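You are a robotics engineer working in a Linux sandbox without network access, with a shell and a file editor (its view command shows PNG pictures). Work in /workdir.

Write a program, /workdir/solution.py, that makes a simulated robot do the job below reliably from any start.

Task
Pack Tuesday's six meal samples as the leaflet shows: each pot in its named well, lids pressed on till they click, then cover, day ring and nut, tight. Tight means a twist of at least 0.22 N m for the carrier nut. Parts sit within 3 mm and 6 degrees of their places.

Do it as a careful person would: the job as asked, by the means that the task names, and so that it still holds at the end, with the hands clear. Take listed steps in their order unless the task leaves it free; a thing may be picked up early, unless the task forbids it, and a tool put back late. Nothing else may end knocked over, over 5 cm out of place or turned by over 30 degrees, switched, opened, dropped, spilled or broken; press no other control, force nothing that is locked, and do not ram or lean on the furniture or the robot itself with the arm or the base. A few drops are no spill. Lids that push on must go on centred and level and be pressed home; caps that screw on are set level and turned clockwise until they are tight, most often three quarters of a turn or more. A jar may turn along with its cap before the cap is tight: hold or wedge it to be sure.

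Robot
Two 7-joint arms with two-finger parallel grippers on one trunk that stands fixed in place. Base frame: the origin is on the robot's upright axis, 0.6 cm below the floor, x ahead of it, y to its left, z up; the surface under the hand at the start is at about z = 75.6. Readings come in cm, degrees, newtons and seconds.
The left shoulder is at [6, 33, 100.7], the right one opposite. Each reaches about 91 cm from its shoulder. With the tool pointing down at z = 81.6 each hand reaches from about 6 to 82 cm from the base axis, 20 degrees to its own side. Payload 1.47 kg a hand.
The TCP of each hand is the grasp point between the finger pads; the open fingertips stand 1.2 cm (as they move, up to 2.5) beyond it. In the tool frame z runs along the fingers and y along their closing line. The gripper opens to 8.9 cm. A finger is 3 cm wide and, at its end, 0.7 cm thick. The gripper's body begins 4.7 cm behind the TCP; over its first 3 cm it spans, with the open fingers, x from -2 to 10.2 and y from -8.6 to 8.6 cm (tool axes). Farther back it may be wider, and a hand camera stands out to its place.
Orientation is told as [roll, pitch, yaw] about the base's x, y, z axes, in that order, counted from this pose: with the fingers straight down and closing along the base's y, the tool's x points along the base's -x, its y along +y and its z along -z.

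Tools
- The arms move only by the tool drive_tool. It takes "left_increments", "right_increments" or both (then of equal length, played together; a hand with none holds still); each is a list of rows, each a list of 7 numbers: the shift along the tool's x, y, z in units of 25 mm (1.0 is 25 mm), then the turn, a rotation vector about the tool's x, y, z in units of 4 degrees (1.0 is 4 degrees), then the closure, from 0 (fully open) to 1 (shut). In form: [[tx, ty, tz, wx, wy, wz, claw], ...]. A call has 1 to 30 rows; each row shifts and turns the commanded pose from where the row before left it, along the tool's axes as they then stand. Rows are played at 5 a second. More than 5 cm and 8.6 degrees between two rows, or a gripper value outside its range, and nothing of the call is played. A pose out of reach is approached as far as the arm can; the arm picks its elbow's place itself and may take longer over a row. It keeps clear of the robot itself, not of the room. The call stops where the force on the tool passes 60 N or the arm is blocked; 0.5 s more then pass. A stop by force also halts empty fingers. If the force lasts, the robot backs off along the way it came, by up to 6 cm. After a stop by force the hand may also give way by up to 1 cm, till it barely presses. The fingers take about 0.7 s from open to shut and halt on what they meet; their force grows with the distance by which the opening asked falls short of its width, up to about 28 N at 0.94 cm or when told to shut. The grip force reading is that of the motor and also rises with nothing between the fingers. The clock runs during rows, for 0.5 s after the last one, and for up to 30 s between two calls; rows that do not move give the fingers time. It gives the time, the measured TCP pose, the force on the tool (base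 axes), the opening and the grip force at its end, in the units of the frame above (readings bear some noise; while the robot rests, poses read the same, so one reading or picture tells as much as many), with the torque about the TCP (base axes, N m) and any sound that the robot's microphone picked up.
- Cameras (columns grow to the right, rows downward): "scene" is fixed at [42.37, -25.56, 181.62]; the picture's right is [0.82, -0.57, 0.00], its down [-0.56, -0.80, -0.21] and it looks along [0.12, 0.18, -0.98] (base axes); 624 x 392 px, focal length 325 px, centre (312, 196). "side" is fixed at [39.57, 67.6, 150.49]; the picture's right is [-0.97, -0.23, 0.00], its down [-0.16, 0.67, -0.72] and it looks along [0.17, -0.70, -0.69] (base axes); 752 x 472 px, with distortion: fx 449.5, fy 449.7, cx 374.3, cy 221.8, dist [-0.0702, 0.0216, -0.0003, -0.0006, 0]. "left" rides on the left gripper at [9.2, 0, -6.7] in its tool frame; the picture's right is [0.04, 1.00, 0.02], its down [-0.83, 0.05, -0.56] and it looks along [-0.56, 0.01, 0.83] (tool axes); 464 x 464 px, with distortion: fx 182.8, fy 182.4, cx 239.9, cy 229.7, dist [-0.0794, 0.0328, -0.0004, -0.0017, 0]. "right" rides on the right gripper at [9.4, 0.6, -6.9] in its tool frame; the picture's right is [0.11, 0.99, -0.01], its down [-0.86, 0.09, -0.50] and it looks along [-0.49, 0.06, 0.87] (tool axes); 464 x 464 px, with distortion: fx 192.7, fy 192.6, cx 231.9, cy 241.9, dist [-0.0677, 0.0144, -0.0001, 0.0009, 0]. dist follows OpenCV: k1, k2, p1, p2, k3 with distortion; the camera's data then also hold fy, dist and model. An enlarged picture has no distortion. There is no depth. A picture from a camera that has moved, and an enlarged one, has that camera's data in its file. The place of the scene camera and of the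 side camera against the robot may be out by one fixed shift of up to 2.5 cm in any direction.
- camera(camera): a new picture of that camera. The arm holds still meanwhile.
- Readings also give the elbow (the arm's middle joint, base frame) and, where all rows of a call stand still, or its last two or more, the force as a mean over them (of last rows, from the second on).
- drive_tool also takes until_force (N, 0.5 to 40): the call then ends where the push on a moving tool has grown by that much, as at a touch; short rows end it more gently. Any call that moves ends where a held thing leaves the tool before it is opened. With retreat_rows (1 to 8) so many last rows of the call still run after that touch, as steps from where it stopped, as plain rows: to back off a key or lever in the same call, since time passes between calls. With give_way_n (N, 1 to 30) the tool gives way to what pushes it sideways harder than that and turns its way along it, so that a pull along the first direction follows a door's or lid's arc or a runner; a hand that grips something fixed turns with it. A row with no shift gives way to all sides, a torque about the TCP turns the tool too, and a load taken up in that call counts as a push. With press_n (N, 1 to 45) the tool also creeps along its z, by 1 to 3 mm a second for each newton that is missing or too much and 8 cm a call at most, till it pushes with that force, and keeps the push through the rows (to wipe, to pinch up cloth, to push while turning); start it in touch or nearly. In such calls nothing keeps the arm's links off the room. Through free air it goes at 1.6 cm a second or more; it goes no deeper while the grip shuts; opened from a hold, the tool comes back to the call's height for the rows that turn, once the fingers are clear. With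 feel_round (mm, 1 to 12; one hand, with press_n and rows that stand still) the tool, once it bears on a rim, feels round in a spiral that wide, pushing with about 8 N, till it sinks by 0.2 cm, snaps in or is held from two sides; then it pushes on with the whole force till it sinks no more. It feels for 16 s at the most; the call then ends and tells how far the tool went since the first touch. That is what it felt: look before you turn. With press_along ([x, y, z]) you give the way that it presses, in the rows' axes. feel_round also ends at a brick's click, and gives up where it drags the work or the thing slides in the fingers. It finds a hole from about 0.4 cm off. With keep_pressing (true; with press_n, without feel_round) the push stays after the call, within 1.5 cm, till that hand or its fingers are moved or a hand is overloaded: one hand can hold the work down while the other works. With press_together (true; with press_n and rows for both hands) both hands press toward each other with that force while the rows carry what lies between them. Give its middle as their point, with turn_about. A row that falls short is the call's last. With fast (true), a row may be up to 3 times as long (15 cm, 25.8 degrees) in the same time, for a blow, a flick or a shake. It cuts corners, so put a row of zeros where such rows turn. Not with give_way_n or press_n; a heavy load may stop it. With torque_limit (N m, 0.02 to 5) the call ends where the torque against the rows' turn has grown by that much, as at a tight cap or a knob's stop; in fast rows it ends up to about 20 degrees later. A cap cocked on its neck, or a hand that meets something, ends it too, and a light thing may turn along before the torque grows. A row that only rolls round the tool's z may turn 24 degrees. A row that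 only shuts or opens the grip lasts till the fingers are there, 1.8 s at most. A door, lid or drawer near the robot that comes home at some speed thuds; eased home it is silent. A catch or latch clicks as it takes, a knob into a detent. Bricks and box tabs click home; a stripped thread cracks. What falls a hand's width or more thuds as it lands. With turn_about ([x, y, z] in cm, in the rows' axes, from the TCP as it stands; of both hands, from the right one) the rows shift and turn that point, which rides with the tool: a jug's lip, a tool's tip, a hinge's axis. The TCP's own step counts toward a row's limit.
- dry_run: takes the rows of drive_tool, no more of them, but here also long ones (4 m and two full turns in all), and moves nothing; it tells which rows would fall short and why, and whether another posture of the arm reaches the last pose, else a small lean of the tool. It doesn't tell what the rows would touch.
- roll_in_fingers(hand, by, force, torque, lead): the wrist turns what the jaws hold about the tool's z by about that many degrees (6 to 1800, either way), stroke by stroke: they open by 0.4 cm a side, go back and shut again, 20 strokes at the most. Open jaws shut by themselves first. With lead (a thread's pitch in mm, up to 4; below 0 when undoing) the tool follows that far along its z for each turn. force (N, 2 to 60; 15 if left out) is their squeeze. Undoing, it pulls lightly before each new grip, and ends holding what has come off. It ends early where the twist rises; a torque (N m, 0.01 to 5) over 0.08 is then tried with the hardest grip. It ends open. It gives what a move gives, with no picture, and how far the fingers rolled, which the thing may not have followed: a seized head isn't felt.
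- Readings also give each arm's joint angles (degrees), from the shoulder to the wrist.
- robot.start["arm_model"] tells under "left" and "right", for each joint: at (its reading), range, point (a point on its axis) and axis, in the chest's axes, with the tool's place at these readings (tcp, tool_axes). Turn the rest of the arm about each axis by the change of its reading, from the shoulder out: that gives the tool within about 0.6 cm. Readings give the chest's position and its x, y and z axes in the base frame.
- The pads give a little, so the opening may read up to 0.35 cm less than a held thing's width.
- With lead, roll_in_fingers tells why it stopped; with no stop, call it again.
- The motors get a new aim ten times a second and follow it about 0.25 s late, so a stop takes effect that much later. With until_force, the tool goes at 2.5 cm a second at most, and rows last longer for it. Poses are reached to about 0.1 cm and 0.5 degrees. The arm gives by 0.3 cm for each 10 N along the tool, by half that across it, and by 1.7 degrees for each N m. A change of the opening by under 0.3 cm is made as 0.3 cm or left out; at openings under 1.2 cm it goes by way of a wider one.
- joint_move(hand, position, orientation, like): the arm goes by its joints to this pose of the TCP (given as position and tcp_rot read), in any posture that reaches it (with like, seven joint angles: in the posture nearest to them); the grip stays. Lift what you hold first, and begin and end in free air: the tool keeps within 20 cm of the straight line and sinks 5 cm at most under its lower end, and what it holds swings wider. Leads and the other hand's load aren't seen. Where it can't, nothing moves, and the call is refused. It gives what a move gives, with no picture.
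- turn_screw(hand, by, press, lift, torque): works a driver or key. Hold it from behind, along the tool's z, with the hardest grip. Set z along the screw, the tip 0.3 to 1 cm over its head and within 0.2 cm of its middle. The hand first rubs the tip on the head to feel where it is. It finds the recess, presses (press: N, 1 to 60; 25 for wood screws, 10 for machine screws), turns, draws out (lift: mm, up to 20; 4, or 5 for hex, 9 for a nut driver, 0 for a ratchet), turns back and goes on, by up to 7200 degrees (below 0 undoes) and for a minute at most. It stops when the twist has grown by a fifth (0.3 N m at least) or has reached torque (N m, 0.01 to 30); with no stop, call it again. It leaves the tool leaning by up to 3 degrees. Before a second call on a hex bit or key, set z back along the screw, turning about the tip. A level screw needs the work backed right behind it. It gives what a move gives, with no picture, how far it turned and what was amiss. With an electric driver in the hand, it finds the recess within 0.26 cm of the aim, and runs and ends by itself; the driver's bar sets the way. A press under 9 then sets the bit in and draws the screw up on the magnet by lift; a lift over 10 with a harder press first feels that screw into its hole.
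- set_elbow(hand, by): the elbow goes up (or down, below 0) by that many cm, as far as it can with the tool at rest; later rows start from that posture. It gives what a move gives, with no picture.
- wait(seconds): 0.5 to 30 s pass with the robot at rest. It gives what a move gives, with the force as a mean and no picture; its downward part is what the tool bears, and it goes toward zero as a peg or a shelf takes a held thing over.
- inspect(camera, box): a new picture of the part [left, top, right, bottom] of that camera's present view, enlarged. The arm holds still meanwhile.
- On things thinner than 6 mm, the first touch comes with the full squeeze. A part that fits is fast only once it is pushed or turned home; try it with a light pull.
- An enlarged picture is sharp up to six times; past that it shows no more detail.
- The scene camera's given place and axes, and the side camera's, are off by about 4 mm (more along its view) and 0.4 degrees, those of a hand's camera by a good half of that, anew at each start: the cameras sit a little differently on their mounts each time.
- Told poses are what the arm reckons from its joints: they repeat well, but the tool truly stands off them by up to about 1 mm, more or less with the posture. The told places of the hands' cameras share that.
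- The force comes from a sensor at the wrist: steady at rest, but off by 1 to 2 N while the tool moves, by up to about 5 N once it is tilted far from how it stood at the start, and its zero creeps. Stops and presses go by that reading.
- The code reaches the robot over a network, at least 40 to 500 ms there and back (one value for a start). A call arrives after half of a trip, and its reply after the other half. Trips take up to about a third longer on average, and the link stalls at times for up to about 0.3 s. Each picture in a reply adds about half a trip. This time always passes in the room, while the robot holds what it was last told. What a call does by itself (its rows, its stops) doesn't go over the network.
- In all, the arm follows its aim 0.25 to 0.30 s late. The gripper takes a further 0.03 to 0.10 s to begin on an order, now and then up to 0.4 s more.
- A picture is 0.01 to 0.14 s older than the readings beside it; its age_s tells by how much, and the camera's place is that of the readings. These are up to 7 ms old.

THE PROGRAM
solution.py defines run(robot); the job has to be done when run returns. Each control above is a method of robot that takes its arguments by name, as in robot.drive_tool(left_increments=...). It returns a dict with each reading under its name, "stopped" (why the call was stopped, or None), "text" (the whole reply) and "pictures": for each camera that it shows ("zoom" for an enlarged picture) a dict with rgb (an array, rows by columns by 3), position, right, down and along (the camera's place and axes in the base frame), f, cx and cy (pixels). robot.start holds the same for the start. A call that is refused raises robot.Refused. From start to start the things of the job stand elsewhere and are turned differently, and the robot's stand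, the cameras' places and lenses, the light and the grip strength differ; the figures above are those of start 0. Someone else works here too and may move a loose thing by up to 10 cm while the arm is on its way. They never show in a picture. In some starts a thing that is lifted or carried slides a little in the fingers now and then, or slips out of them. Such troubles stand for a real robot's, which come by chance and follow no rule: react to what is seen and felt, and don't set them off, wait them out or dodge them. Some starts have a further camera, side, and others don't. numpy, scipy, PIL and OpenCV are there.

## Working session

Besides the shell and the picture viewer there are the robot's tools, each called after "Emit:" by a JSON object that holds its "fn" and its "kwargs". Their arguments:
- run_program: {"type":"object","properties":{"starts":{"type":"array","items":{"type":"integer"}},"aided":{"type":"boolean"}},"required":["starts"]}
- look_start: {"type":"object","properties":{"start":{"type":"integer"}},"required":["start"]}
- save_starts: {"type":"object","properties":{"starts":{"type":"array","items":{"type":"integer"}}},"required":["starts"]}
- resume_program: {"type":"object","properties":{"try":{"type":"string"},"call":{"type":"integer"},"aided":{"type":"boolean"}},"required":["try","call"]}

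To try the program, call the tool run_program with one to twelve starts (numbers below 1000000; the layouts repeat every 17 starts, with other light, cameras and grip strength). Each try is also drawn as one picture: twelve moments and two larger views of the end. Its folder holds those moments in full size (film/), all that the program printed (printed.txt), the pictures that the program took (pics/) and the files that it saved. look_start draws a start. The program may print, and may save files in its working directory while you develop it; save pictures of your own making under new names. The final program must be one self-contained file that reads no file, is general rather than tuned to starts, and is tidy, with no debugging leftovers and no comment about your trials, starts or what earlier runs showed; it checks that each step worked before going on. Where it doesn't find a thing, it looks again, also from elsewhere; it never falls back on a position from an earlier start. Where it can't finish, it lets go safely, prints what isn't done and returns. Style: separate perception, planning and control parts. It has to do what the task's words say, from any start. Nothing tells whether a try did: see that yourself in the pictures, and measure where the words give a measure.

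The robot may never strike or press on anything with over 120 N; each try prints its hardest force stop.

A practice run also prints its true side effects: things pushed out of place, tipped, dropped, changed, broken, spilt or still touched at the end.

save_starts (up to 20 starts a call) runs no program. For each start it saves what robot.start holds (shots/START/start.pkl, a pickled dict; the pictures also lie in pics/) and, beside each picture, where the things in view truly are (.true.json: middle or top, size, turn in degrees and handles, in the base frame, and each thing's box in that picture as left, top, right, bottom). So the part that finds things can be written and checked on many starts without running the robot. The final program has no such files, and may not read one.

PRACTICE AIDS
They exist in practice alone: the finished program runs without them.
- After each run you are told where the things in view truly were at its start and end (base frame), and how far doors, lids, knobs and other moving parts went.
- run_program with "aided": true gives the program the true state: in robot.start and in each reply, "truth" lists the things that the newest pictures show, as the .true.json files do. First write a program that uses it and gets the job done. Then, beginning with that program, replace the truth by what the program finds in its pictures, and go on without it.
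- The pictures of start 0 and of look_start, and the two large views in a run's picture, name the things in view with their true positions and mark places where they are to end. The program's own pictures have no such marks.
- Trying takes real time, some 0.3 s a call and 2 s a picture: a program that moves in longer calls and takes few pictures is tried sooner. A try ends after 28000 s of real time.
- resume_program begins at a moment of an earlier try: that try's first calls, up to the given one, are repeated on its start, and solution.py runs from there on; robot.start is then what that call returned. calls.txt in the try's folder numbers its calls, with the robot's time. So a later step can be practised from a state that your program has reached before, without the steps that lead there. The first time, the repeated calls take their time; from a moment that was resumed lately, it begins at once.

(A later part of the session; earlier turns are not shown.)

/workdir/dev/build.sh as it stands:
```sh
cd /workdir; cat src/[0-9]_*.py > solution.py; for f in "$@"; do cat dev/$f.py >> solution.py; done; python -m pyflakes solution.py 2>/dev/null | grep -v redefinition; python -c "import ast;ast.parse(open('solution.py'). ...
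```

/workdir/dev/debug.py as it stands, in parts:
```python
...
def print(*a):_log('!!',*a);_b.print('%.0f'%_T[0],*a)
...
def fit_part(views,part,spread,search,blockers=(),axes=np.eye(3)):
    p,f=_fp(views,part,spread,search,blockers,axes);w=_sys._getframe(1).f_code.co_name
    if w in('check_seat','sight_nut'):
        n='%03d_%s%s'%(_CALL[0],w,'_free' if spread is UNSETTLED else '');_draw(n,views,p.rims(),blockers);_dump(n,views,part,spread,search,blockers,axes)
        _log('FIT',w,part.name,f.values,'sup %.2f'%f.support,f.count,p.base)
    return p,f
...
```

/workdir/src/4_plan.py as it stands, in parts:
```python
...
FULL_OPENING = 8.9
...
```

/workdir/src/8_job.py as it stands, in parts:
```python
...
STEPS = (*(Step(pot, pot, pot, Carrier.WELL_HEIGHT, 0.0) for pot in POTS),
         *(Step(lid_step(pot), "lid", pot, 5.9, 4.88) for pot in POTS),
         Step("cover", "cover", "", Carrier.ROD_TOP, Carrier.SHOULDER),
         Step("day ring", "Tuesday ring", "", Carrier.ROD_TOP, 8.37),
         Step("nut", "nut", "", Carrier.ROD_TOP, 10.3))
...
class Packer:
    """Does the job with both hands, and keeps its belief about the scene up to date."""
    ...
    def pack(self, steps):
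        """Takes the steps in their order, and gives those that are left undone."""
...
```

```bash
cd /workdir && cat src/6_control.py
```

```text
# ======================================================================================
# Control
# ======================================================================================

class Hand:
    """One arm with its gripper and its camera."""
    REST_POSTURE = [-30, -30, 0, 138, 0, 70, -125]

    def __init__(self, robot, side):
        self.robot, self.side, self.arm = robot, side, Arm(side)
        self.opening = FULL_OPENING  # as asked of the fingers
        self.held = None             # the part in the fingers, in tool axes
        self.clicks = 0              # how many of its moves made something click
        self.mount_error = np.zeros(6)
        self.read(robot.start)
        self.lens = robot.camera(camera=side)["pictures"][side]
        self.mount = self.pose.axes.T @ (self.lens["position"] - self.pose.position)
        self.mount_axes = {key: self.pose.axes.T @ self.lens[key] for key in ("right", "down", "along")}

    def read(self, reply):
        def reading(name):
            return np.array(reply[f"{self.side}_{name}"], float)

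        turn = Rotation.from_euler("xyz", reading("tcp_rot"), degrees=True).as_matrix()
        self.pose = Pose(reading("position"), turn @ FINGERS_DOWN)
        self.force, self.torque = reading("ft_force"), reading("ft_torque")
        self.width = float(reading("grip_width"))
        self.joints = reading("joint angles")
        sounds = [line for line in reply.get("text", "").splitlines() if "heard" in line]
        self.clicks += sum(line.count("snap") + line.count("click") - line.count("pop") for line in sounds)
        self.stopped = reply.get("stopped")

    @property
    def facing(self):
        """The side, seen from above, on which the camera rides."""
        return self.pose.axes[:, 0] * LEVEL

    @property
    def at_rest(self):
        return level_distance(self.pose.position, self.arm.rest.position) <= 2

    @property
    def load(self):
        """The held part, in the base frame."""
        return self.pose.to_base(self.held)

    def height_over(self, goal):
        return self.load.base[2] - goal.base[2]

    def rows(self, poses):
        """Rows from the present pose through these; what one loses by rounding, the next makes up."""
        rows, at = [], self.pose
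        for pose in poses:
            shift = (at.axes.T @ (pose.position - at.position)).round(2)
            turn = Rotation.from_matrix(at.axes.T @ pose.axes).as_rotvec(degrees=True).round(1)
            at = Pose(at.position + at.axes @ shift, at.axes @ rotation(turn))
            rows.append(np.r_[shift / 2.5, turn / 4, 1 - self.opening / FULL_OPENING].tolist())
        return rows

    def play(self, rows, **options):
        """Plays rows of any number; tells whether they all ran."""
        for first in range(0, len(rows), 30):
            increments = {f"{self.side}_increments": rows[first:first + 30]}
            self.read(self.robot.drive_tool(**increments, **options))
            if self.held is not None and (
                    "left the tool" in str(self.stopped) or self.width < self.opening + 0.3):
                name, self.held = self.held.name, None
                raise Setback(f"the {name} slipped out of the {self.side} hand")
            if self.stopped:
                return False
        return True

    def travel(self, waypoints):
        """Goes through free air, starting and ending gently."""
        step = 4.0 if self.held is None else 2.5
        poses = [self.pose]
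        for waypoint in waypoints:
            if not (np.allclose(waypoint.position, poses[-1].position)
                    and np.allclose(waypoint.axes, poses[-1].axes)):
                poses += self.arm.between(poses[-1], waypoint, step, 8.0)
        if len(poses) == 1:
            return
        poses[-1:] = self.arm.between(*poses[-2:], step / 2, 8.0)
        poses[:2] = self.arm.between(*poses[:2], step / 2, 8.0)
        if not self.play(self.rows(poses)):
            raise Setback(f"the {self.side} hand was stopped: {self.stopped}")
        if np.linalg.norm(self.pose.position - poses[-1].position) > 1.5:
            raise Setback(f"the {self.side} hand fell short of its aim")

    def feel(self, goal, force=5.0, step=0.5, by=None):
        """Goes to the goal, by way of `by`, unless it touches something; tells whether it got there."""
        way = [self.pose, goal] if by is None else [self.pose, by, goal]
        poses = [pose for a, b in itertools.pairwise(way) for pose in self.arm.between(a, b, step, 3.0)]
        return self.play(self.rows(poses), until_force=force)

    def touch(self, goal):
        """Creeps towards the goal till the bare fingertips meet something; tells whether they did."""
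        return not self.feel(goal, 4.0, 0.1)

    def feel_round(self):
        """Bears down lightly and circles, till the held part drops into or onto its seat."""
        self.play(self.rows([self.pose] * 3), press_n=8.0, feel_round=3.0,
                  press_along=(-self.pose.axes[2]).tolist())

    def settle(self):
        """Holds still for fresh and steady readings."""
        self.play(self.rows([self.pose] * 4))

    def shift(self, vector, step=1.0):
        """Shifts the arm's aim, whatever the tool bears on."""
        count = int(np.linalg.norm(vector) / step) + 1
        return self.play(self.rows([self.pose.moved(vector * (i + 1) / count) for i in range(count)]))

    def back_off(self, distance):
        """Takes any push off the tool and draws it back along its fingers."""
        self.shift(1.2 * UP)
        self.feel(self.pose.moved(-distance * self.pose.axes[:, 2]), 10.0)

    def roll(self, angle, step, shift=np.zeros(3), **options):
        """Turns the arm's aim about the tool's axis, clockwise from above, and shifts it on the way."""
        shares = np.linspace(0, 1, int(np.ceil(abs(angle) / step)) + 1)[1:]
        poses = [Pose(self.pose.position + share * shift, self.pose.axes @ rotation(share * angle * UP))
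                 for share in shares]
        return self.play(self.rows(poses), **options)

    def set_fingers(self, opening):
        self.opening, self.held = min(opening, FULL_OPENING), None
        self.play(self.rows([self.pose]))

    def grip(self, part):
        """Shuts the fingers on the part, which centres it between them."""
        self.set_fingers(part.grip_width - 1.4)
        if abs(self.width + 0.1 - part.grip_width) > 0.4:
            raise Setback(f"the fingers read {self.width:.1f} cm, not the width of the {part.name}")
        held = self.pose.to_tool(part)
        self.held = held.moved(-held.middle * [0, 1, 0])

    def let_go(self):
        self.set_fingers(self.width + 0.1 + 2 * FINGER_GAP)

    def push_down(self, force, until=lambda: False):
        """From a touch on, adds to the push step by step; gives how far the aim was shifted.

        Under a load the arm also gives way outwards, so its aim is led inwards as it sinks.
        """
        inward = unit((self.arm.shoulder - self.pose.position) * LEVEL)
        total = np.zeros(3)
        self.settle()
        while self.force[2] < force - 2 and total[2] > -2.8 and not until():
            depth = 0.065 * min(force - self.force[2], 8)
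            step = depth * (0.3 * inward - UP) + 0.012 * self.force * LEVEL
            if not self.shift(step, 0.3):
                raise Setback(f"the {self.side} hand was stopped: {self.stopped}")
            total += step
        return total

    def press(self, force, peaks, until):
        """Pushes steadily, then in brief surges to each of the peaks, until it has its effect; then lifts."""
        sunk = self.push_down(force, until)
        for peak in peaks:
            if not (until() or self.stopped) and self.force[2] > force / 2:
                surge = sunk * (peak / self.force[2] - 1)
                self.play(self.rows([self.pose.moved(share * surge)
                                     for share in (0.25, 0.5, 0.75, 0.9, 1, 1, 1, 1, 0.5, 0, 0)]))
        self.shift(2.5 * UP - sunk * (not self.stopped))

    def twist(self, torque, angle):
        """Grips and turns in small steps up to this torque, by `angle` at most; gives the torque reached."""
        unloaded = self.torque[2]
        self.set_fingers(0.0)
        for _ in range(int(angle / 3)):
            self.roll(3.0, 1.5)
            if self.torque[2] - unloaded >= torque:
                break
        return self.torque[2] - unloaded

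    def take_rest_posture(self):
        rest = self.arm.rest
        self.read(self.robot.joint_move(
            hand=self.side, position=rest.position.tolist(),
            orientation=[0.0, 0.0, float(bearing(-rest.axes[:, 0]))], like=self.REST_POSTURE))

    def viewpoint(self, target, spin, tilt, distance):
        """A pose from which the camera sees the target clear of the fingers."""
        along = self.mount_axes["along"]
        edge = np.degrees(np.arctan2(-along[0], along[2]) - np.arctan(self.lens["cy"] / self.lens["f"]))
        sight = rotation([0, -(max(edge, -15) + 45) / 2, 0]) @ UP
        outward = bearing(target - self.arm.shoulder)
        axes = tool_axes(outward + self.arm.sign * spin, tilt)
        upright = Pose(target - axes @ (self.mount + distance * sight), axes)
        poses = [upright.moved(0, rotation(lean * heading(outward - 90)), target)
                 for lean in range(0, 45, 3)]
        return max(poses, key=lambda pose: min(self.arm.spare_reach(pose), 1.0))

    def look(self, points, margin=1.0):
        """An enlarged picture of these points, with a margin round them."""
        camera = dict(self.lens, position=self.pose.position + self.pose.axes @ self.mount,
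                      **{key: self.pose.axes @ axis for key, axis in self.mount_axes.items()})
        whole = View(camera, self.mount_error)
        around = np.reshape(points, (-1, 1, 3)) + margin * heading(np.arange(8) * 45.0)
        pixels = whole.project(around.reshape(-1, 3)).clip(0, whole.size)
        size = np.clip(np.ptp(pixels, axis=0).max(), whole.size.min() / 6, whole.size.min())
        corner = np.clip((pixels.min(0) + pixels.max(0) - size) / 2, 0, whole.size - size).astype(int)
        reply = self.robot.inspect(camera=self.side, box=[*corner.tolist(), *(corner + int(size)).tolist()])
        return View(reply["pictures"]["zoom"], self.mount_error, hand_solids(self.pose, self.width))
```

```bash
cd /workdir && sed -n '/^def circle_places/,$p' src/3_survey.py; grep -n "^def \|^class \|    def " src/2_vision.py
```

```text
def circle_places(views, middle, reach, radius, blockers=()):
    """Where the views agree on a level circle of this radius, the clearest first."""
    maps = [TopView(view, middle, reach, blockers) for view in views]
    scores, shares = zip(*(top.circles(radius) for top in maps))
    score = sum(ndimage.maximum_filter(one, 3) for one in scores) / np.maximum(sum(shares), 1.5)
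    score = cv2.GaussianBlur(score, (0, 0), 0.7)
    peaks = (score == ndimage.maximum_filter(score, 11)) & (score > 0.25)
    return maps[0].points[peaks][np.argsort(-score[peaks])]


def find_standing(views, scene, kind, names):
    """Those of the named parts of one kind that stand upright on a tray or on the cart."""
    scale, solids = scene.carrier.scale, scene.things()
    radius, height = scale * np.array(SHAPES[kind].face)
    middle = scene.carrier.on_post(Tray.FLOOR_HEIGHT - Carrier.PLATE_HEIGHT) + height * UP
    guesses = (Part(kind, kind, scale, scene.floor_under(place))
               for place in circle_places(views, middle, (28, 48), radius, [scene.cart.shelf()]))
    free = (part for part in guesses if all(solid.distance(part.middle) > 0.7 * radius for solid in solids))
    found, colours, doubts, blockers = [], [], [], [scene.cart.shelf(), *solids]
    shifts = grid(*[np.linspace(-1.2, 1.2, 17)] * 2, [0])
    for part in itertools.islice(free, len(names) + 9):
        near = [view for view in views if view.shows(part.top)]
        part = part.moved(shifts[rim_scores(near, part.rims(), shifts, blockers).argmax()])
        part, fit = fit_part(near, part, STANDING, 0.4, blockers)
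        if fit.support > 0.45 and all(level_distance(part.base, other.base) > radius for other in found):
            found.append(replace(part, clarity=fit.clarity))
            colours.append(face_colour(near, part, blockers))
            doubts.append(0.3 * (1 - fit.support))
    costs = np.minimum(colour_costs(colours, names) + np.reshape(doubts, (-1, 1)), 0.25)
    return [replace(found[i], name=names[j]) for i, j in zip(*linear_sum_assignment(costs))
            if costs[i, j] < 0.25]


def coloured_places(views, scene, name, spacing, blockers):
    """Places above the cart at which the views agree on the named colour, the likeliest first."""
    places = grid(scene.cart.front[0] + np.arange(0, 48, spacing),
                  scene.carrier.centre[1] + np.arange(-46, 46, spacing),
                  scene.carrier.table + np.arange(1.5, 9, spacing))
    spots = places[:, None] + spacing * grid(*[(-0.7, 0, 0.7)] * 2, [0])
    shades = np.linspace(0.5, 1.1, 5)[:, None] * COLOURS[name]
    votes, voters = np.zeros(len(places)), np.full(len(places), 0.5)
    for view in views:
        if (seen := view.shows(places, blockers)).any():
            colours = colours_at(view, spots[seen], places[seen].mean(0), 25)
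            misses = ((colours[:, :, None] - shades) ** 2).sum(3) / (shades ** 2).sum(1)
            votes[seen] += np.sqrt(np.exp(-misses.min(2) / 0.2).mean(1))
            voters += seen
    return places[np.argsort(-votes / voters)]


def find_fallen(views, scene, name):
    """The named part where it leans, lies on its side or rests on something; or None."""
    part = Part(name, kind_of(name), scene.carrier.scale, np.zeros(3))
    size, blockers = part.radius, [scene.cart.shelf(), *(solid.shrunk(0.2) for solid in scene.things())]
    turns = [rotation(lean * heading(way)) for lean in range(0, 110 if part.kind == "pot" else 55, 13)
             for way in np.linspace(0, 360, int(27 * np.sin(np.radians(lean))) + 1, endpoint=False)]
    shifts = size * grid(*[np.linspace(-0.4, 0.4, 7)] * 2, (-0.3, -0.15, 0, 0.15, 0.3))

    def rests(guess, slack):
        """Whether it about touches the cart or a thing on it, without standing inside of it."""
        points = np.vstack([guess.middle, guess.rims()[:, :3]])
        gaps = np.min([solid.distance(points) for solid in (scene.cart.top(), *blockers)], 0)
        return gaps[0] > 0.2 and gaps.min() < slack and np.quantile(gaps, 0.15) > -slack / 2

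    guesses = []
    for place in coloured_places(views, scene, name, 0.7 * size, blockers)[:80]:
        near = [view for view in views if view.shows(place, blockers)]
        close = [solid for solid in blockers if solid.distance(place) < size + 4]
        turned = [part.moved(place - part.middle, turn, part.middle) for turn in turns]
        scores = np.array([rim_scores(near, one.rims()[::3], shifts, close, 0.07 * size) for one in turned])
        for index in np.argsort(-scores.max(1))[:3]:
            if rests(guess := turned[index].moved(shifts[scores[index].argmax()]), 1.0 + 0.2 * size):
                guesses.append((scores[index].max(), guess, near))
    found = []
    for _, guess, near in sorted(guesses, key=lambda guess: -guess[0])[:50]:
        for search in (0.25 * size, 0.4):
            guess, fit = fit_part(near, guess, UNSETTLED, search, blockers)
        if rests(guess, 1.0):
            found.append(replace(guess, clarity=fit.clarity))
    return max((guess for guess in found if guess.clarity > CLEAR_FIT), key=lambda guess: guess.clarity,
               default=None)


def find_parts(views, scene, names):
    """Puts those of the named parts that the views show among the scene's loose parts."""
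    for kind in ("cover", "pot", "lid", "ring", "nut"):
        if wanted := [name for name in names if kind_of(name) == kind]:
            scene.loose += find_standing(views, scene, kind, wanted)


def fit_assembly(views, scene, search, blockers=()):
    """The scene with the carrier, and all that is packed in it, where the views show them."""
    carrier = scene.carrier
    parts = [part for step, part in scene.packed.items()
             if lid_step(step) not in scene.packed and part.kind not in ("ring", "nut")]
    plate = [(Carrier.PLATE_RADIUS * carrier.scale, 0.0, FAR)]
    samples = np.vstack([carrier.rims(), rim_samples(carrier.centre, np.eye(3), plate, 120),
                         *(part.rims() for part in parts)])

    def model(values):
        turned = (samples[:, :9] - np.r_[carrier.centre, np.zeros(6)]).reshape(-1, 3)
        turned = (turned @ rotation(values[3] * UP).T).reshape(-1, 9)
        return np.column_stack([turned[:, :3] + carrier.centre + values[:3], turned[:, 3:], samples[:, 9]])

    cores = [solid.shrunk(0.2) for solid in scene.part_solids()]
    fit = fit_rims(views, model, [0.5, 0.5, 0.1, 3], search, [*blockers, *carrier.post(), *cores])
    return scene.with_carrier_moved(np.r_[fit.values[:2], 0], fit.values[3]), fit


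def find_assembly(view, scene):
    """Like fit_assembly, for a carrier that may have been moved and turned; or None."""
    fitted, fit = fit_assembly([view], scene, 0.6)
    if fit.support > CLEAR_ASSEMBLY:
        return fitted
    carrier = scene.carrier
    tops = (Carrier.WELL_FACE, SHAPES["pot"].face, (SHAPES["lid"].face[0], 6.3))
    _, seen = find_carrier(view, carrier.centre, 26, [carrier.scale], tops)
    options = []
    for turn in (seen.yaw - carrier.yaw + 30) % 60 - 30 + np.arange(-180, 180, 60):
        moved, fit = fit_assembly([view], scene.with_carrier_moved(seen.centre - carrier.centre, turn), 1.2)
        doubt = abs(turn) / 1000 - fit.support
        for name in POTS:
            if lid_step(name) not in moved.packed:
                colour = (face_colour([view], moved.packed[name], ()) if name in moved.packed
                          else well_colour([view], moved.carrier, moved.carrier.well(name)))
                doubt += colour_costs(colour, [name]).item()
        if fit.support > CLEAR_ASSEMBLY:
            options.append((doubt, moved))
    return min(options, key=lambda option: option[0])[1] if options else None


5:class View:
8:    def __init__(self, picture, error=np.zeros(6), hand=()):
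17:    def corrected(self, error):
20:    def project(self, points):
33:    def shows(self, points, blockers=()):
40:    def sample(self, pixels, blur=0.5):
48:    def pixels_per_cm(self, point):
51:    def edges_across(self, pixels, normals, span):
65:class Fit:
72:    def clarity(self):
77:def visible_rims(view, samples, blockers):
83:def rim_normals(view, samples):
89:def rim_scores(views, samples, shifts, blockers=(), slack=0.1):
102:def fit_rims(views, model, spread, search, blockers=(), mount_spread=None):
147:class TopView:
151:    def __init__(self, view, middle, reach, blockers=()):
165:    def circles(self, radius):
172:        def gather(image, kernel):
179:def find_carrier(view, middle, reach, scales, tops=(Carrier.WELL_FACE,)):
197:def fit_carrier(views, carrier, spread, search, blockers=(), mount_spread=None):
199:    def varied(values):
208:def sight_carrier(view, middle, reach):
218:def at_height(carrier, view, height):
225:def triangulate_carrier(views, sightings):
233:def calibrate_camera(views, carrier):
```

```bash
cd /workdir && cat dev/resume.py; cat dev/L.sh; head -50 dev/x5.py; sed -i "s/if w in('check_seat','sight_nut'):/if w in('check_seat','find_seated'):/" dev/debug.py; bash dev/build.sh debug; sed -n 40,146p src/2_vision.py; sed -n '/^def colours_at/,/^def colour_costs/p' src/3_survey.py
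```

```text
# usage: python dev/resume.py 016_start6 273 [extra.py]  -> builds solution.py that goes on from that state
import sys,base64,subprocess,zlib
run,call=sys.argv[1],int(sys.argv[2])
b=base64.b64encode(zlib.compress(open(f'/workdir/runs/{run}/{call:03d}_state.pkl','rb').read())).decode()
open('/workdir/dev/_res.py','w').write(f'''
import base64 as _b64, zlib as _z
def _revive(o):
    if isinstance(o,(list,tuple)):return type(o)(map(_revive,o))
    if isinstance(o,dict):
        d={{k:_revive(v) for k,v in o.items() if k!='_cls'}}
        if '_cls' not in o:return d
        x=object.__new__(globals()[o['_cls']]);x.__dict__.update(d);return x
    return o
_init=Packer.__init__
def _i(s,robot):
    _init(s,robot);_CALL[0]+={call}
    s.scene,errs,ops,name=_revive(_pk.loads(_z.decompress(_b64.b64decode("{b}"))))[:4]
    for h,e,o in zip(s.hands,errs,ops):h.mount_error,h.opening=e,o
    s.calibrated=s.surveyed=True
    s.done=list(STEPS[:[x.name for x in STEPS].index(name)])
    s.pack=lambda steps:Packer.pack(s,steps[len(s.done):])
    s.hands[0].clicks=sum(x.part=='lid' for x in s.done)
Packer.__init__=_i
''')
subprocess.run(['bash','/workdir/dev/build.sh','debug','_res',*sys.argv[3:]])
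# usage: L.sh run start pattern [from] [to]
awk -v a=${4:-0} -v b=${5:-99999} '$1>=a && $1<=b' /workdir/runs/$(printf %03d $1)_start$2/log.txt | grep -E "$3" | sed -E 's/ q \[[^]]*\]//; s/stops so far: [0-9]+//; s/ +/ /g; s/\[ /[/g; s/ \]/]/g; s/stopped in row ([0-9]+) \((left|right) hand\): the force on the tool changed.*/TOUCH \1/' | cut -c1-${W:-170}

_pcs=plan_carrier_shift
_n=[0]
def plan_carrier_shift(scene):
    _n[0]+=1
    if _n[0]>2:return _pcs(scene)
    cart=scene.cart;d=(scene.carrier.centre-cart.front)@heading(cart.yaw)
    Cart.SHELF_DEPTH+=24.3-d
    r=_pcs(replace(scene,cart=replace(cart,front=cart.front-(24.3-d)*heading(cart.yaw))))
    Cart.SHELF_DEPTH=35.8
    print('shift',r,d);return r
_pd=plan_direct
def plan_direct(scene,arms,part,goal,rise):
    if part.name in POTS[:2] and part is not goal and level_distance(goal.base,scene.carrier.centre)<9 and _sys._getframe(1).f_locals.get('stop') is None and part.name not in _seen:
        _seen.add(part.name);return None
    return _pd(scene,arms,part,goal,rise)
_seen=set()
def _run(robot):
    p=Packer(robot);print(p.pack(STEPS[:3]));p.surveyed=False;print(p.pack(STEPS[3:4]))
    def sample(self, pixels, blur=0.5):
        """The colours at a two-dimensional array of pixel places."""
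        if blur not in self.blurred:
            self.blurred[blur] = cv2.GaussianBlur(np.asarray(self.picture["rgb"], np.float32), (0, 0), blur)
        pixels = (pixels - 0.5).astype(np.float32)
        return cv2.remap(self.blurred[blur], pixels[..., 0], pixels[..., 1], cv2.INTER_LINEAR,
                         borderMode=cv2.BORDER_REPLICATE)

    def pixels_per_cm(self, point):
        return self.picture["f"] / max((point - self.eye) @ self.axes[:, 2], 5.0)

    def edges_across(self, pixels, normals, span):
        """The strongest edges within span of each pixel: their offsets and their weights."""
        steps = np.arange(-np.ceil(span) - 2, np.ceil(span) + 2.1, 0.5)
        profile = self.sample(pixels[:, None] + normals[:, None] * steps[:, None], 0.7)
        slope = np.linalg.norm(ndimage.gaussian_filter1d(profile, 1.3, axis=1, order=1), axis=2)
        before, here, after = slope[:, 3:-5], slope[:, 4:-4], slope[:, 5:-3]
        strength = here / (1.0 + profile[:, 4:-4].mean(2) / 60) * ((here > before) & (here >= after))
        offset = steps[4:-4] + 0.25 * (before - after) / np.minimum(before - 2 * here + after, -1e-6)
        best = np.argsort(-strength, axis=1)[:, :4]
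        strength = np.take_along_axis(strength, best, 1)
        return np.take_along_axis(offset, best, 1), strength ** 3 / (1 + strength ** 3)


@dataclass
class Fit:
    """The values that draw a model onto a picture's edges, and how well it then lies on them."""
    values: np.ndarray
    support: float  # the share of the visible rim points that lie on an edge
    count: int      # how many rim points were visible

    @property
    def clarity(self):
        """The support, lessened where it rests on few points."""
        return self.support * self.count / (self.count + 30)


def visible_rims(view, samples, blockers):
    facing = (unit(view.eye - samples[:, :3]) * samples[:, 3:6]).sum(1)
    half = samples[:, 9]
    return ((half == ALL) | (facing * half > 0.03)) & view.shows(samples[:, :3], blockers)


def rim_normals(view, samples):
    """The directions, in the picture, that cross the rims."""
    along = view.project(samples[:, :3] + 0.01 * samples[:, 6:9]) - view.project(samples[:, :3])
    return unit(along[:, ::-1] * [1, -1])


def rim_scores(views, samples, shifts, blockers=(), slack=0.1):
    """For each shift of the rims, roughly what share of them lies within `slack` of edges."""
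    scores = [np.zeros((len(shifts), len(samples) // 2))]  # rims that few views show count less
    for view in views:
        if len(seen := samples[visible_rims(view, samples, blockers)]):
            pixels = view.project(seen[:, :3] + shifts[:, None])
            across = rim_normals(view, seen) * max(1.0, slack * view.pixels_per_cm(seen[0, :3]))
            before, after = view.sample(pixels - across), view.sample(pixels + across)
            contrast = ((after - before) ** 2).sum(2) / (6 + (before + after).mean(2) / 20) ** 2
            scores.append(contrast / (1 + contrast))
    return np.hstack(scores).mean(1)


def fit_rims(views, model, spread, search, blockers=(), mount_spread=None):
    """Draws a model's rims onto the edges in the views, from up to `search` cm away.

    model(values) gives the rim samples; the values start at zero and have this prior spread.
    With mount_spread, the camera's error on its mount is fitted as six further values.
    """
    size = len(spread)
    spread = np.r_[spread, [] if mount_spread is None else mount_spread]
    values = np.zeros(len(spread))
    nudges = np.vstack([0 * spread, np.diag(spread * 1e-3)])
    support, count = 0.0, 0
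    for stage, reach in enumerate([*np.geomspace(search, 0.12, 5), 0.08]):
        trials = [model(trial[:size]) for trial in values + nudges]
        if stage % 3 == 0:
            visible = [visible_rims(view, trials[0], blockers) for view in views]
        rows = []
        for view, seen in zip(views, visible):
            if not seen.any():
                continue
            cameras = [view if mount_spread is None else view.corrected(trial[size:])
                       for trial in values + nudges]
            samples = trials[0][seen]
            pixels = np.stack([c.project(t[seen, :3]) for c, t in zip(cameras, trials)])
            normals = rim_normals(cameras[0], samples)
            span = max(reach * view.pixels_per_cm(samples[:, :3].mean(0)), 2.0)
            slopes = ((pixels[1:] - pixels[0]) * normals).sum(2).T * 1e3
            offsets, weights = view.edges_across(pixels[0], normals, span)
            rows.append((slopes / span, offsets / span, weights))
        if not rows:
            return Fit(values, 0.0, 0)
        slopes, offsets, weights = (np.vstack(column) for column in zip(*rows))
        step = np.zeros(len(spread))
        for width in (0.6, 0.5, 0.4, 0.33, 0.33):
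            match = weights * np.exp(-0.5 * ((offsets - (slopes @ step)[:, None]) / width) ** 2)
            total = match.sum(1)
            target = (match * offsets).sum(1) / (total + 1e-9)
            weighted = slopes.T * (total / (total + 0.3) / width ** 2)
            step = np.linalg.solve(weighted @ slopes + np.eye(len(spread)),
                                   weighted @ target - values / spread)
        values = values + step * spread
        on_edge = np.abs(offsets - (slopes @ step)[:, None]) < 0.7
        support, count = float((weights * on_edge).max(1).mean()), len(weights)
    return Fit(values, support, count)


def colours_at(view, points, middle, reach=12):
    """The colours at rows of points, against the grey of the level square round `middle`."""
    ticks = np.linspace(-reach, reach, 40)
    around = middle + np.stack(np.meshgrid(ticks, ticks, [0.0]), -1)[:, :, 0]
    greys = np.log(view.sample(view.project(around), 1.5)[view.shows(around)] + 4)
    casts = greys - greys.mean(1, keepdims=True)
    off_grey = np.linalg.norm(casts - np.median(casts, 0), axis=1)
    cast = np.median(casts[off_grey <= np.median(off_grey)], 0)
    red, green, blue = rgb = np.moveaxis((view.sample(view.project(points)) + 4) / np.exp(cast), 2, 0)
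    return np.stack([(red - (green + blue) / 2) / rgb.max(0), 0.866 * (green - blue) / rgb.max(0),
                     0.25 * (np.log(rgb.max(0)) - np.median(greys))], 2)


def mean_colour(views, points, blockers):
    seen = [(view, view.shows(points, blockers)) for view in views]
    colours = [np.median(colours_at(view, points[None, shown], points.mean(0))[0], 0)
               for view, shown in seen if shown.mean() > 0.4]
    return np.mean(colours, 0) if colours else np.full(3, 9.0)


def colour_costs(colours, names):
```

Emit:
{"fn": "run_program", "kwargs": {"starts": [461126,561132,361120], "aided": true}}

```text
start 461126: the program ran to its end; ended at 1065 s after 439 calls; force stops 0; side effects: none; picture: runs/038_start461126/film.png
truly, at the start (base frame, cm): sample carrier middle [57.4, 19.5, 80.0], turned -73.0 degrees; soup sample pot middle [50.1, 1.3, 77.4], turned -102.0 degrees; stew sample pot middle [50.7, -6.5, 77.4], turned -3.0 degrees; peas sample pot middle [47.4, 43.9, 77.4], turned -148.0 degrees; mash sample pot middle [50.8, -14.1, 77.4], turned 36.0 degrees; carrots sample pot middle [49.0, 33.3, 77.4], turned 83.0 degrees; berries sample pot middle [49.1, 50.6, 77.4], turned -39.0 degrees; carrier cover middle [59.6, 43.7, 75.6], turned -35.0 degrees; tuesday ring middle [61.3, -5.5, 75.3], turned 168.0 degrees; sample lid middle [42.4, 33.2, 75.5], turned 136.0 degrees; sample lid middle [39.8, 50.8, 75.5], turned 106.0 degrees; sample lid middle [41.1, 40.8, 75.5], turned -74.0 degrees; sample lid middle [43.4, -14.9, 75.5], turned 3.0 degrees; sample lid middle [42.5, 1.8, 75.5], turned 146.0 degrees; sample lid middle [42.3, -6.3, 75.5], turned -116.0 degrees; carrier nut middle [66.9, 0.6, 75.6],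 turned 176.0 degrees
truly, at the end (base frame, cm): sample carrier middle [57.4, 19.5, 80.0], turned -73.0 degrees; soup sample pot middle [55.3, 25.9, 78.1], turned -17.0 degrees; stew sample pot middle [61.8, 24.3, 78.1], turned 20.0 degrees; peas sample pot middle [63.8, 17.9, 78.1], turned 133.0 degrees; mash sample pot middle [59.3, 13.0, 78.1], turned -19.0 degrees; carrots sample pot middle [52.7, 14.5, 78.1], turned 78.0 degrees; berries sample pot middle [50.8, 20.9, 78.1], turned -86.0 degrees; carrier cover middle [57.3, 19.5, 82.3], turned -65.0 degrees; tuesday ring middle [57.3, 19.4, 83.7], turned 160.0 degrees; sample lid middle [55.3, 25.9, 80.5], turned 70.0 degrees; sample lid middle [50.8, 20.9, 80.5], turned 70.0 degrees; sample lid middle [61.8, 24.3, 80.5], turned -32.0 degrees; sample lid middle [52.7, 14.5, 80.5], turned -3.0 degrees; sample lid middle [59.3, 13.0, 80.5], turned 44.0 degrees; sample lid middle [63.8, 17.9, 80.5], turned -110.0 degrees; carrier nut middle [57.4, 19.5, 85.2], turned 129.0 degrees
313 Setback: the mash pot slipped out of the left hand.
1065 All is packed, every lid clicked and the nut took 0.40 N m.

start 561132: the program ran to its end; ended at 839 s after 396 calls; force stops 0; side effects: none; picture: runs/038_start561132/film.png
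truly, at the start (base frame, cm): sample carrier middle [48.8, -3.4, 81.0], turned -101.0 degrees; soup sample pot middle [46.9, -33.9, 78.5], turned -126.0 degrees; stew sample pot middle [45.1, -26.4, 78.5], turned 160.0 degrees; peas sample pot middle [48.5, -19.2, 78.5], turned -120.0 degrees; mash sample pot middle [50.7, 24.0, 78.5], turned 154.0 degrees; carrots sample pot middle [50.0, 15.6, 78.5], turned 165.0 degrees; berries sample pot middle [51.9, 30.5, 78.5], turned -144.0 degrees; carrier cover middle [62.6, 22.4, 76.7], turned 55.0 degrees; tuesday ring middle [55.4, -26.7, 76.4], turned -72.0 degrees; sample lid middle [42.1, 13.5, 76.6], turned 58.0 degrees; sample lid middle [43.6, 30.9, 76.6], turned 112.0 degrees; sample lid middle [43.2, 22.9, 76.6], turned -42.0 degrees; sample lid middle [39.9, -35.3, 76.6], turned -56.0 degrees; sample lid middle [37.6, -19.5, 76.6], turned -12.0 degrees; sample lid middle [37.4, -26.4, 76.6], turned 15.0 degrees; carrier nut middle [60.5, -22.5, 76.7], turned -59.0 degrees
truly, at the end (base frame, cm): sample carrier middle [48.8, -3.4, 81.0], turned -101.0 degrees; soup sample pot middle [50.0, 3.1, 79.2], turned -103.0 degrees; stew sample pot middle [54.9, -1.4, 79.2], turned 111.0 degrees; peas sample pot middle [53.6, -7.7, 79.2], turned -108.0 degrees; mash sample pot middle [47.4, -9.7, 79.2], turned 101.0 degrees; carrots sample pot middle [42.5, -5.5, 79.2], turned 160.0 degrees; berries sample pot middle [43.8, 1.0, 79.2], turned 162.0 degrees; carrier cover middle [48.8, -3.3, 83.2], turned 6.0 degrees; tuesday ring middle [48.8, -3.3, 84.6], turned -47.0 degrees; sample lid middle [47.4, -9.7, 81.5], turned -8.0 degrees; sample lid middle [50.0, 3.1, 81.5], turned 28.0 degrees; sample lid middle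 [54.9, -1.4, 81.5], turned -115.0 degrees; sample lid middle [53.6, -7.7, 81.5], turned -80.0 degrees; sample lid middle [42.5, -5.5, 81.5], turned -61.0 degrees; sample lid middle [43.8, 1.0, 81.5], turned 40.0 degrees; carrier nut middle [48.8, -3.4, 86.0], turned 48.0 degrees
839 All is packed, every lid clicked and the nut took 0.41 N m.

start 361120: the program ran to its end; ended at 1090 s after 432 calls; force stops 0; side effects: none; picture: runs/038_start361120/film.png
truly, at the start (base frame, cm): sample carrier middle [55.7, 1.1, 81.4], turned -93.0 degrees; soup sample pot middle [52.5, 36.6, 78.5], turned -12.0 degrees; stew sample pot middle [52.3, -14.2, 78.5], turned 152.0 degrees; peas sample pot middle [51.1, 27.0, 78.5], turned -106.0 degrees; mash sample pot middle [49.5, -34.0, 78.5], turned 177.0 degrees; carrots sample pot middle [51.4, 17.5, 78.5], turned 15.0 degrees; berries sample pot middle [50.4, -26.0, 78.5], turned -63.0 degrees; carrier cover middle [66.0, 25.6, 76.5], turned 108.0 degrees; tuesday ring middle [59.1, -25.0, 76.1], turned -69.0 degrees; sample lid middle [43.4, 20.3, 76.3], turned -48.0 degrees; sample lid middle [43.4, 35.1, 76.3], turned -146.0 degrees; sample lid middle [42.6, 27.8, 76.3], turned -100.0 degrees; sample lid middle [40.4, -32.9, 76.3], turned -127.0 degrees; sample lid middle [44.3, -14.8, 76.3], turned 152.0 degrees; sample lid middle [40.9, -22.6, 76.3], turned -34.0 degrees; carrier nut middle [66.5, -21.4, 76.5], turned -81.0 degrees
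truly, at the end (base frame, cm): sample carrier middle [55.6, 1.1, 81.4], turned -93.0 degrees; soup sample pot middle [55.9, 8.5, 79.2], turned -71.0 degrees; stew sample pot middle [62.1, 4.4, 79.2], turned -179.0 degrees; peas sample pot middle [61.7, -2.9, 79.2], turned -131.0 degrees; mash sample pot middle [55.1, -6.3, 79.2], turned -135.0 degrees; carrots sample pot middle [48.9, -2.3, 79.2], turned 4.0 degrees; berries sample pot middle [49.3, 5.2, 79.2], turned -22.0 degrees; carrier cover middle [55.6, 1.1, 83.8], turned 84.0 degrees; tuesday ring middle [55.5, 1.1, 85.4], turned -45.0 degrees; sample lid middle [62.1, 4.4, 81.9], turned -90.0 degrees; sample lid middle [49.3, 5.2, 81.9], turned 118.0 degrees; sample lid middle [48.9, -2.3, 81.9], turned -159.0 degrees; sample lid middle [55.1, -6.3, 81.9], turned 4.0 degrees; sample lid middle [61.7, -2.9, 81.9], turned 134.0 degrees; sample lid middle [55.9, 8.5, 81.9], turned -41.0 degrees; carrier nut middle [55.6, 1.1, 87.0], turned 92.0 degrees
1090 All is packed, every lid clicked and the nut took 0.43 N m.
```

```bash
cd /workdir && grep STEP runs/038_start461126/log.txt | head -6; grep STEP runs/038_start561132/log.txt | sed -n 10p;  grep STEP runs/038_start361120/log.txt | tail -1; sed -n 210,235p runs/037_start561132/calls.txt | tr '\n' ';' | sed 's/ s drive_tool//g'; echo; sed -n 305,400p runs/037_start361120/calls.txt | tr '\n' ';'| sed 's/ s drive_tool//g'; echo; bash dev/L.sh 38 361120 'tighten|hold_c|FIT find_seated nut' | head -40
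```

```text
  2     0 STEP peas pot
 72   184 STEP stew pot
 86   215 STEP soup pot
 99   243 STEP berries pot
112   271 STEP carrots pot
126   298 STEP mash pot
207   416 STEP lid on the berries pot
337   801 STEP nut
210 430.8;211 432.8;212 433.8;213 435.3;214 437.6;215 438.7;216 441.1;217 443.3;218 443.4 s inspect;219 446.9;220 447.0 s inspect;221 450.3;222 450.4 s inspect;223 453.7;224 453.8 s inspect;225 457.2;226 457.3 s inspect;227 460.7;228 464.8;229 464.9 s inspect;230 468.2;231 468.2 s inspect;232 471.3;233 471.4 s inspect;234 474.5;235 474.6 s inspect;
305 727.8;306 731.9;307 732.3 s inspect;308 734.5;309 737.1;310 738.5;311 740.3;312 745.8;313 746.3 s inspect;314 748.3;315 754.2;316 755.6;317 757.4;318 758.0 s inspect;319 763.1;320 767.1;321 767.6 s inspect;322 769.4;323 771.9;324 773.3;325 775.1;326 780.1;327 780.6 s inspect;328 782.6;329 786.8;330 788.2;331 790.0;332 790.6 s inspect;333 796.0;334 796.5 s inspect;335 798.4;336 800.2;337 801.6;338 804.5;339 808.3;340 808.7 s inspect;341 812.6;342 813.1 s inspect;343 816.9;344 817.5 s inspect;345 821.4;346 821.8 s inspect;347 825.5;348 826.0 s inspect;349 830.0;350 834.6;351 835.2 s inspect;352 839.1;353 839.5 s inspect;354 842.9;355 843.4 s inspect;356 847.2;357 847.7 s inspect;358 854.7;359 859.6;360 860.1 s inspect;361 861.9;362 863.7;363 865.1;364 868.0;365 872.2;366 872.8 s inspect;367 876.6;368 877.1 s inspect;369 881.0;370 881.4 s inspect;371 885.3;372 885.8 s inspect;373 889.4;374 889.9 s inspect;375 893.7;376 898.2;377 898.7 s inspect;378 902.5;379 902.9 s inspect;380 906.4;381 906.9 s inspect;382 910.5;383 911.0 s inspect;384 918.5;385 923.3;386 923.8 s inspect;387 925.7;388 928.5;389 929.9;390 931.7;391 937.6;392 938.2 s inspect;393 940.5;394 943.2;395 944.6;396 946.4;397 946.9 s inspect;398 949.6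;399 950.0 s inspect;400 955.1;
350 830 FIT find_seated nut [0.14 0.02 0.12 0. -0. 0.] sup 0.92 117 [55.65 1.12 86.95]
350 830 FIT find_seated nut [0.14 0.01 0.47 0. -0. 0.] sup 0.92 117 [55.65 1.12 86.95]
350 830 FIT find_seated nut [-0.07 0.04 -0.03 -0. -0. -0.] sup 0.36 117 [55.44 1.14 86.1]
351 834 r travel<tighten_nut [55.49 1.08 93.14] F [0.4 0.1 0.3] Tz 0.01 w 4.79
352 834 FIT find_seated nut [0.11 0.05 0.21 0. 0. -0.] sup 0.83 116 [55.68 1.14 86.97]
352 834 FIT find_seated nut [0.12 0.05 0.56 0. 0. -0.] sup 0.83 116 [55.68 1.14 86.97]
352 834 FIT find_seated nut [-0.07 -0. 0.04 -0. -0. 0.] sup 0.35 116 [55.5 1.08 86.1]
353 840 l travel<tighten_nut [48.67 14.54 84.42] F [-0.3 -0.4 0.4] Tz 0.03 w 0.0
354 840 FIT find_seated nut [0. 0.01 -0. 0. 0. -0.] sup 0.82 116 [55.68 1.14 86.97]
354 840 FIT find_seated nut [0. 0. 0.35 0. 0. -0.] sup 0.82 116 [55.68 1.14 86.97]
354 840 FIT find_seated nut [0. 0. 0.69 0. 0. -0.] sup 0.82 116 [55.68 1.14 86.96]
355 844 l feel<hold_carrier [50.49 11.38 79.17] F [-0.4 -0.7 0.2] Tz 0.05 w 0.0
359 850 FIT find_seated nut [-0.01 -0.01 0.01 0. 0. 0.] sup 0.82 117 [55.69 1.15 86.98]
359 850 FIT find_seated nut [-0.01 -0.01 0.36 0. 0. 0.] sup 0.82 117 [55.69 1.14 86.98]
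359 850 FIT find_seated nut [-0.01 -0.02 0.7 0. 0. 0.] sup 0.82 117 [55.69 1.14 86.97]
360 855 r travel<tighten_nut [55.72 1.12 92.92] F [0.7 0.3 0.2] Tz 0.0 w 4.79
361 856 r feel<tighten_nut [55.6 1.2 91.86] F [0.3 0.4 -0.3] Tz 0.0 w 4.79
362 859 r feel<tighten_nut [55.69 1.08 89.87] F [0.2 0.2 -0.2] Tz 0.0 w 4.79
425 1069 r shift<tighten_nut [55.65 1.05 92.67] F [-0.2 0.1 0.3] Tz 0.02 w 4.76
426 1071 r travel<tighten_nut [55.49 1.19 93.28] F [0.5 0.1 0.] Tz 0.02 w 4.76
431 1083 FIT find_seated nut [-0.01 0.01 -0.87 0. -0. -0.] sup 0.81 116 [55.65 1.11 86.11]
431 1083 FIT find_seated nut [-0.01 0. -0.53 0. -0. -0.] sup 0.81 116 [55.65 1.11 86.1]
431 1083 FIT find_seated nut [-0.01 0. -0.18 0. -0. -0.] sup 0.81 116 [55.65 1.11 86.1]
```

```bash
cd /workdir && bash dev/L.sh 38 361120 '.' 337 343 | head; cat > dev/x6.py <<'E'

_i0=Packer.__init__
def _i1(s,robot):
    _i0(s,robot)
    for h in s.hands:h.opening=min(h.width,FULL_OPENING)
    s.surveyed=_SURVEYED
    s.pack=lambda steps:Packer.pack(s,steps[len(s.done):len(s.done)+_NSTEPS])
    s.nut_twist=None
Packer.__init__=_i1
def _run(robot):print('undone',Packer(robot).pack(STEPS))
E
echo '
_SURVEYED,_NSTEPS=False,1
ATTEMPTS=(70,)' > dev/x7.py; python dev/resume.py 038_start461126 99 x6 x7
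```

```text
337 801 ASM track_carrier<check_seat [-0.01 0. 0.03 0.04] sup 0.78 247 [55.58 1.1 76.26] 27.1
337 801 FIT find_seated Tuesday ring [-0. -0.01 -0.03 -0. -0. 0.] sup 0.82 124 [55.58 1.09 84.8]
337 801 FIT check_seat Tuesday ring [0.01 -0.02 -0.05 -0.38 -0.02 -0.] sup 0.80 124 [55.59 1.07 84.78]
337 801 STEP nut
337 801 PLAN nut right cost 1.1 tilt 20 spins 35 71 [66.52 -21.43 75.53] [55.58 1.1 86.76] True
338 808 r travel<pick [66.5 -21.37 82.3] F [0.8 -0.5 -0.2] Tz 0.01 w 4.2
339 808 FIT pick nut [-0.06 0.02 -0.02] lean 0.0 sup 0.91 117 [66.46 -21.41 75.51]
340 810 r feel<pick [66.38 -21.41 80.78] F [0.7 -0.8 -0.3] Tz 0.03 w 4.2
341 813 r feel<pick [66.39 -21.39 78.68] F [0.7 -0.4 -1.] Tz 0.0 w 4.2
342 814 r set_fingers<grip [66.39 -21.37 78.69] F [0.6 -0.7 -0.2] Tz 0.02 w 3.43
```

Emit:
{"fn": "resume_program", "kwargs": {"try": "037_start461126", "call": 108, "aided": true}}

```text
start 461126: the program ran to its end; ended at 376 s after 31 calls; force stops 0; side effects: none; picture: runs/039_start461126/film.png
truly, at the start (base frame, cm): sample carrier middle [57.4, 19.5, 80.0], turned -73.0 degrees; soup sample pot middle [50.1, 1.3, 77.4], turned -102.0 degrees; stew sample pot middle [50.7, -6.5, 77.4], turned -3.0 degrees; peas sample pot middle [47.4, 43.9, 77.4], turned -148.0 degrees; mash sample pot middle [50.8, -14.1, 77.4], turned 36.0 degrees; carrots sample pot middle [49.0, 33.3, 77.4], turned 83.0 degrees; berries sample pot middle [49.1, 50.6, 77.4], turned -39.0 degrees; carrier cover middle [59.6, 43.7, 75.6], turned -35.0 degrees; tuesday ring middle [61.3, -5.5, 75.3], turned 168.0 degrees; sample lid middle [42.4, 33.2, 75.5], turned 136.0 degrees; sample lid middle [39.8, 50.8, 75.5], turned 106.0 degrees;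 sample lid middle [41.1, 40.8, 75.5], turned -74.0 degrees; sample lid middle [43.4, -14.9, 75.5], turned 3.0 degrees; sample lid middle [42.5, 1.8, 75.5], turned 146.0 degrees; sample lid middle [42.3, -6.3, 75.5], turned -116.0 degrees; carrier nut middle [66.9, 0.6, 75.6], turned 176.0 degrees
truly, at the end (base frame, cm): sample carrier middle [57.4, 19.5, 80.0], turned -73.0 degrees; soup sample pot middle [55.5, 25.8, 78.1], turned -11.0 degrees; stew sample pot middle [62.0, 24.2, 78.1], turned 21.0 degrees; peas sample pot middle [64.0, 17.9, 78.1], turned 134.0 degrees; mash sample pot middle [50.8, -14.1, 77.4], turned 36.0 degrees; carrots sample pot middle [49.0, 33.1, 77.4], turned 84.0 degrees; berries sample pot middle [50.5, 39.7, 77.1], turned 9.0 degrees; carrier cover middle [59.6, 43.7, 75.6], turned -35.0 degrees; tuesday ring middle [61.3, -5.5, 75.3], turned 168.0 degrees; sample lid middle [42.4, 33.2, 75.5], turned 136.0 degrees; sample lid middle [39.8, 50.8, 75.5], turned 106.0 degrees; sample lid middle [41.1, 40.8, 75.5], turned -74.0 degrees; sample lid middle [43.4, -14.9, 75.5], turned 3.0 degrees; sample lid middle [42.5, 1.8, 75.5], turned 146.0 degrees; sample lid middle [42.3, -6.3, 75.5], turned -116.0 degrees; carrier nut middle [66.9, 0.6, 75.6], turned 176.0 degrees
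368 Setback: the fingers met something on their way down to the berries pot.
376 undone [Step(name='berries pot', part='berries pot', pot='berries pot', entry=1.42, seat=0.0)]
```

```bash
cd /workdir && W=260 bash dev/L.sh 39 461126 'TRUE|FALLEN|PLAN|pick'; echo '
_SURVEYED,_NSTEPS=True,1
ATTEMPTS=(70,)
Packer.tighten_nut=lambda s:None' > dev/x7.py; python dev/resume.py 038_start361120 337 x6 x7
```

```text
120 312 TRUE berries sample pot [49.8, 39.8, 77.1] tilt 89
123 328 FALLEN berries pot (array([49.83, 39.9 , 76.99]), 87, 0.72)
123 328 PLAN berries pot left cost 2.3 tilt 60 spins 71 69 [49.92 37.18 76.85] [50.83 21.01 75.39] True
124 362 l travel<pick [49.46 42.77 82.2] F [1.2 1. -0.3] Tz -0.17 w 5.67
125 362 FIT pick berries pot [-0.02 -0.22 -0.11] lean 90.7 sup 0.82 151 [49.92 36.96 76.92]
126 364 l feel<pick [49.64 42.39 80.33] F [1.2 1.3 0.] Tz -0.21 w 5.67
127 368 l feel<pick [49.62 42.52 77.76] F [1.1 1.2 0.6] Tz -0.2 w 5.67 TOUCH 13
```

Emit:
{"fn": "resume_program", "kwargs": {"try": "037_start361120", "call": 332, "aided": true}}

```text
start 361120: the program ran to its end; ended at 811 s after 9 calls; force stops 0; side effects: none; picture: runs/040_start361120/film.png
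truly, at the start (base frame, cm): sample carrier middle [55.7, 1.1, 81.4], turned -93.0 degrees; soup sample pot middle [52.5, 36.6, 78.5], turned -12.0 degrees; stew sample pot middle [52.3, -14.2, 78.5], turned 152.0 degrees; peas sample pot middle [51.1, 27.0, 78.5], turned -106.0 degrees; mash sample pot middle [49.5, -34.0, 78.5], turned 177.0 degrees; carrots sample pot middle [51.4, 17.5, 78.5], turned 15.0 degrees; berries sample pot middle [50.4, -26.0, 78.5], turned -63.0 degrees; carrier cover middle [66.0, 25.6, 76.5], turned 108.0 degrees; tuesday ring middle [59.1, -25.0, 76.1], turned -69.0 degrees; sample lid middle [43.4, 20.3, 76.3], turned -48.0 degrees; sample lid middle [43.4, 35.1, 76.3], turned -146.0 degrees; sample lid middle [42.6, 27.8, 76.3], turned -100.0 degrees; sample lid middle [40.4, -32.9, 76.3], turned -127.0 degrees; sample lid middle [44.3, -14.8, 76.3], turned 152.0 degrees; sample lid middle [40.9, -22.6, 76.3], turned -34.0 degrees; carrier nut middle [66.5, -21.4, 76.5], turned -81.0 degrees
truly, at the end (base frame, cm): sample carrier middle [55.7, 1.1, 81.4], turned -93.0 degrees; soup sample pot middle [55.9, 8.5, 79.2], turned -71.0 degrees; stew sample pot middle [62.1, 4.4, 79.2], turned -180.0 degrees; peas sample pot middle [61.7, -2.9, 79.2], turned -130.0 degrees; mash sample pot middle [55.1, -6.3, 79.2], turned -136.0 degrees; carrots sample pot middle [48.9, -2.2, 79.2], turned 3.0 degrees; berries sample pot middle [49.4, 5.3, 79.2], turned -22.0 degrees; carrier cover middle [55.6, 1.1, 83.8], turned 84.0 degrees; tuesday ring middle [55.6, 1.1, 85.4], turned -45.0 degrees; sample lid middle [62.1, 4.4, 81.9], turned -90.0 degrees; sample lid middle [49.4, 5.3, 81.9], turned 117.0 degrees; sample lid middle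 [48.9, -2.2, 81.9], turned -160.0 degrees; sample lid middle [55.1, -6.3, 81.9], turned 9.0 degrees; sample lid middle [61.7, -2.9, 81.9], turned 129.0 degrees; sample lid middle [55.9, 8.5, 81.9], turned -22.0 degrees; carrier nut middle [66.5, -21.4, 76.5], turned -81.0 degrees
802 Setback: the fingers met something on their way down to the nut.
811 undone [Step(name='nut', part='nut', pot='', entry=11.32, seat=10.3)]
```

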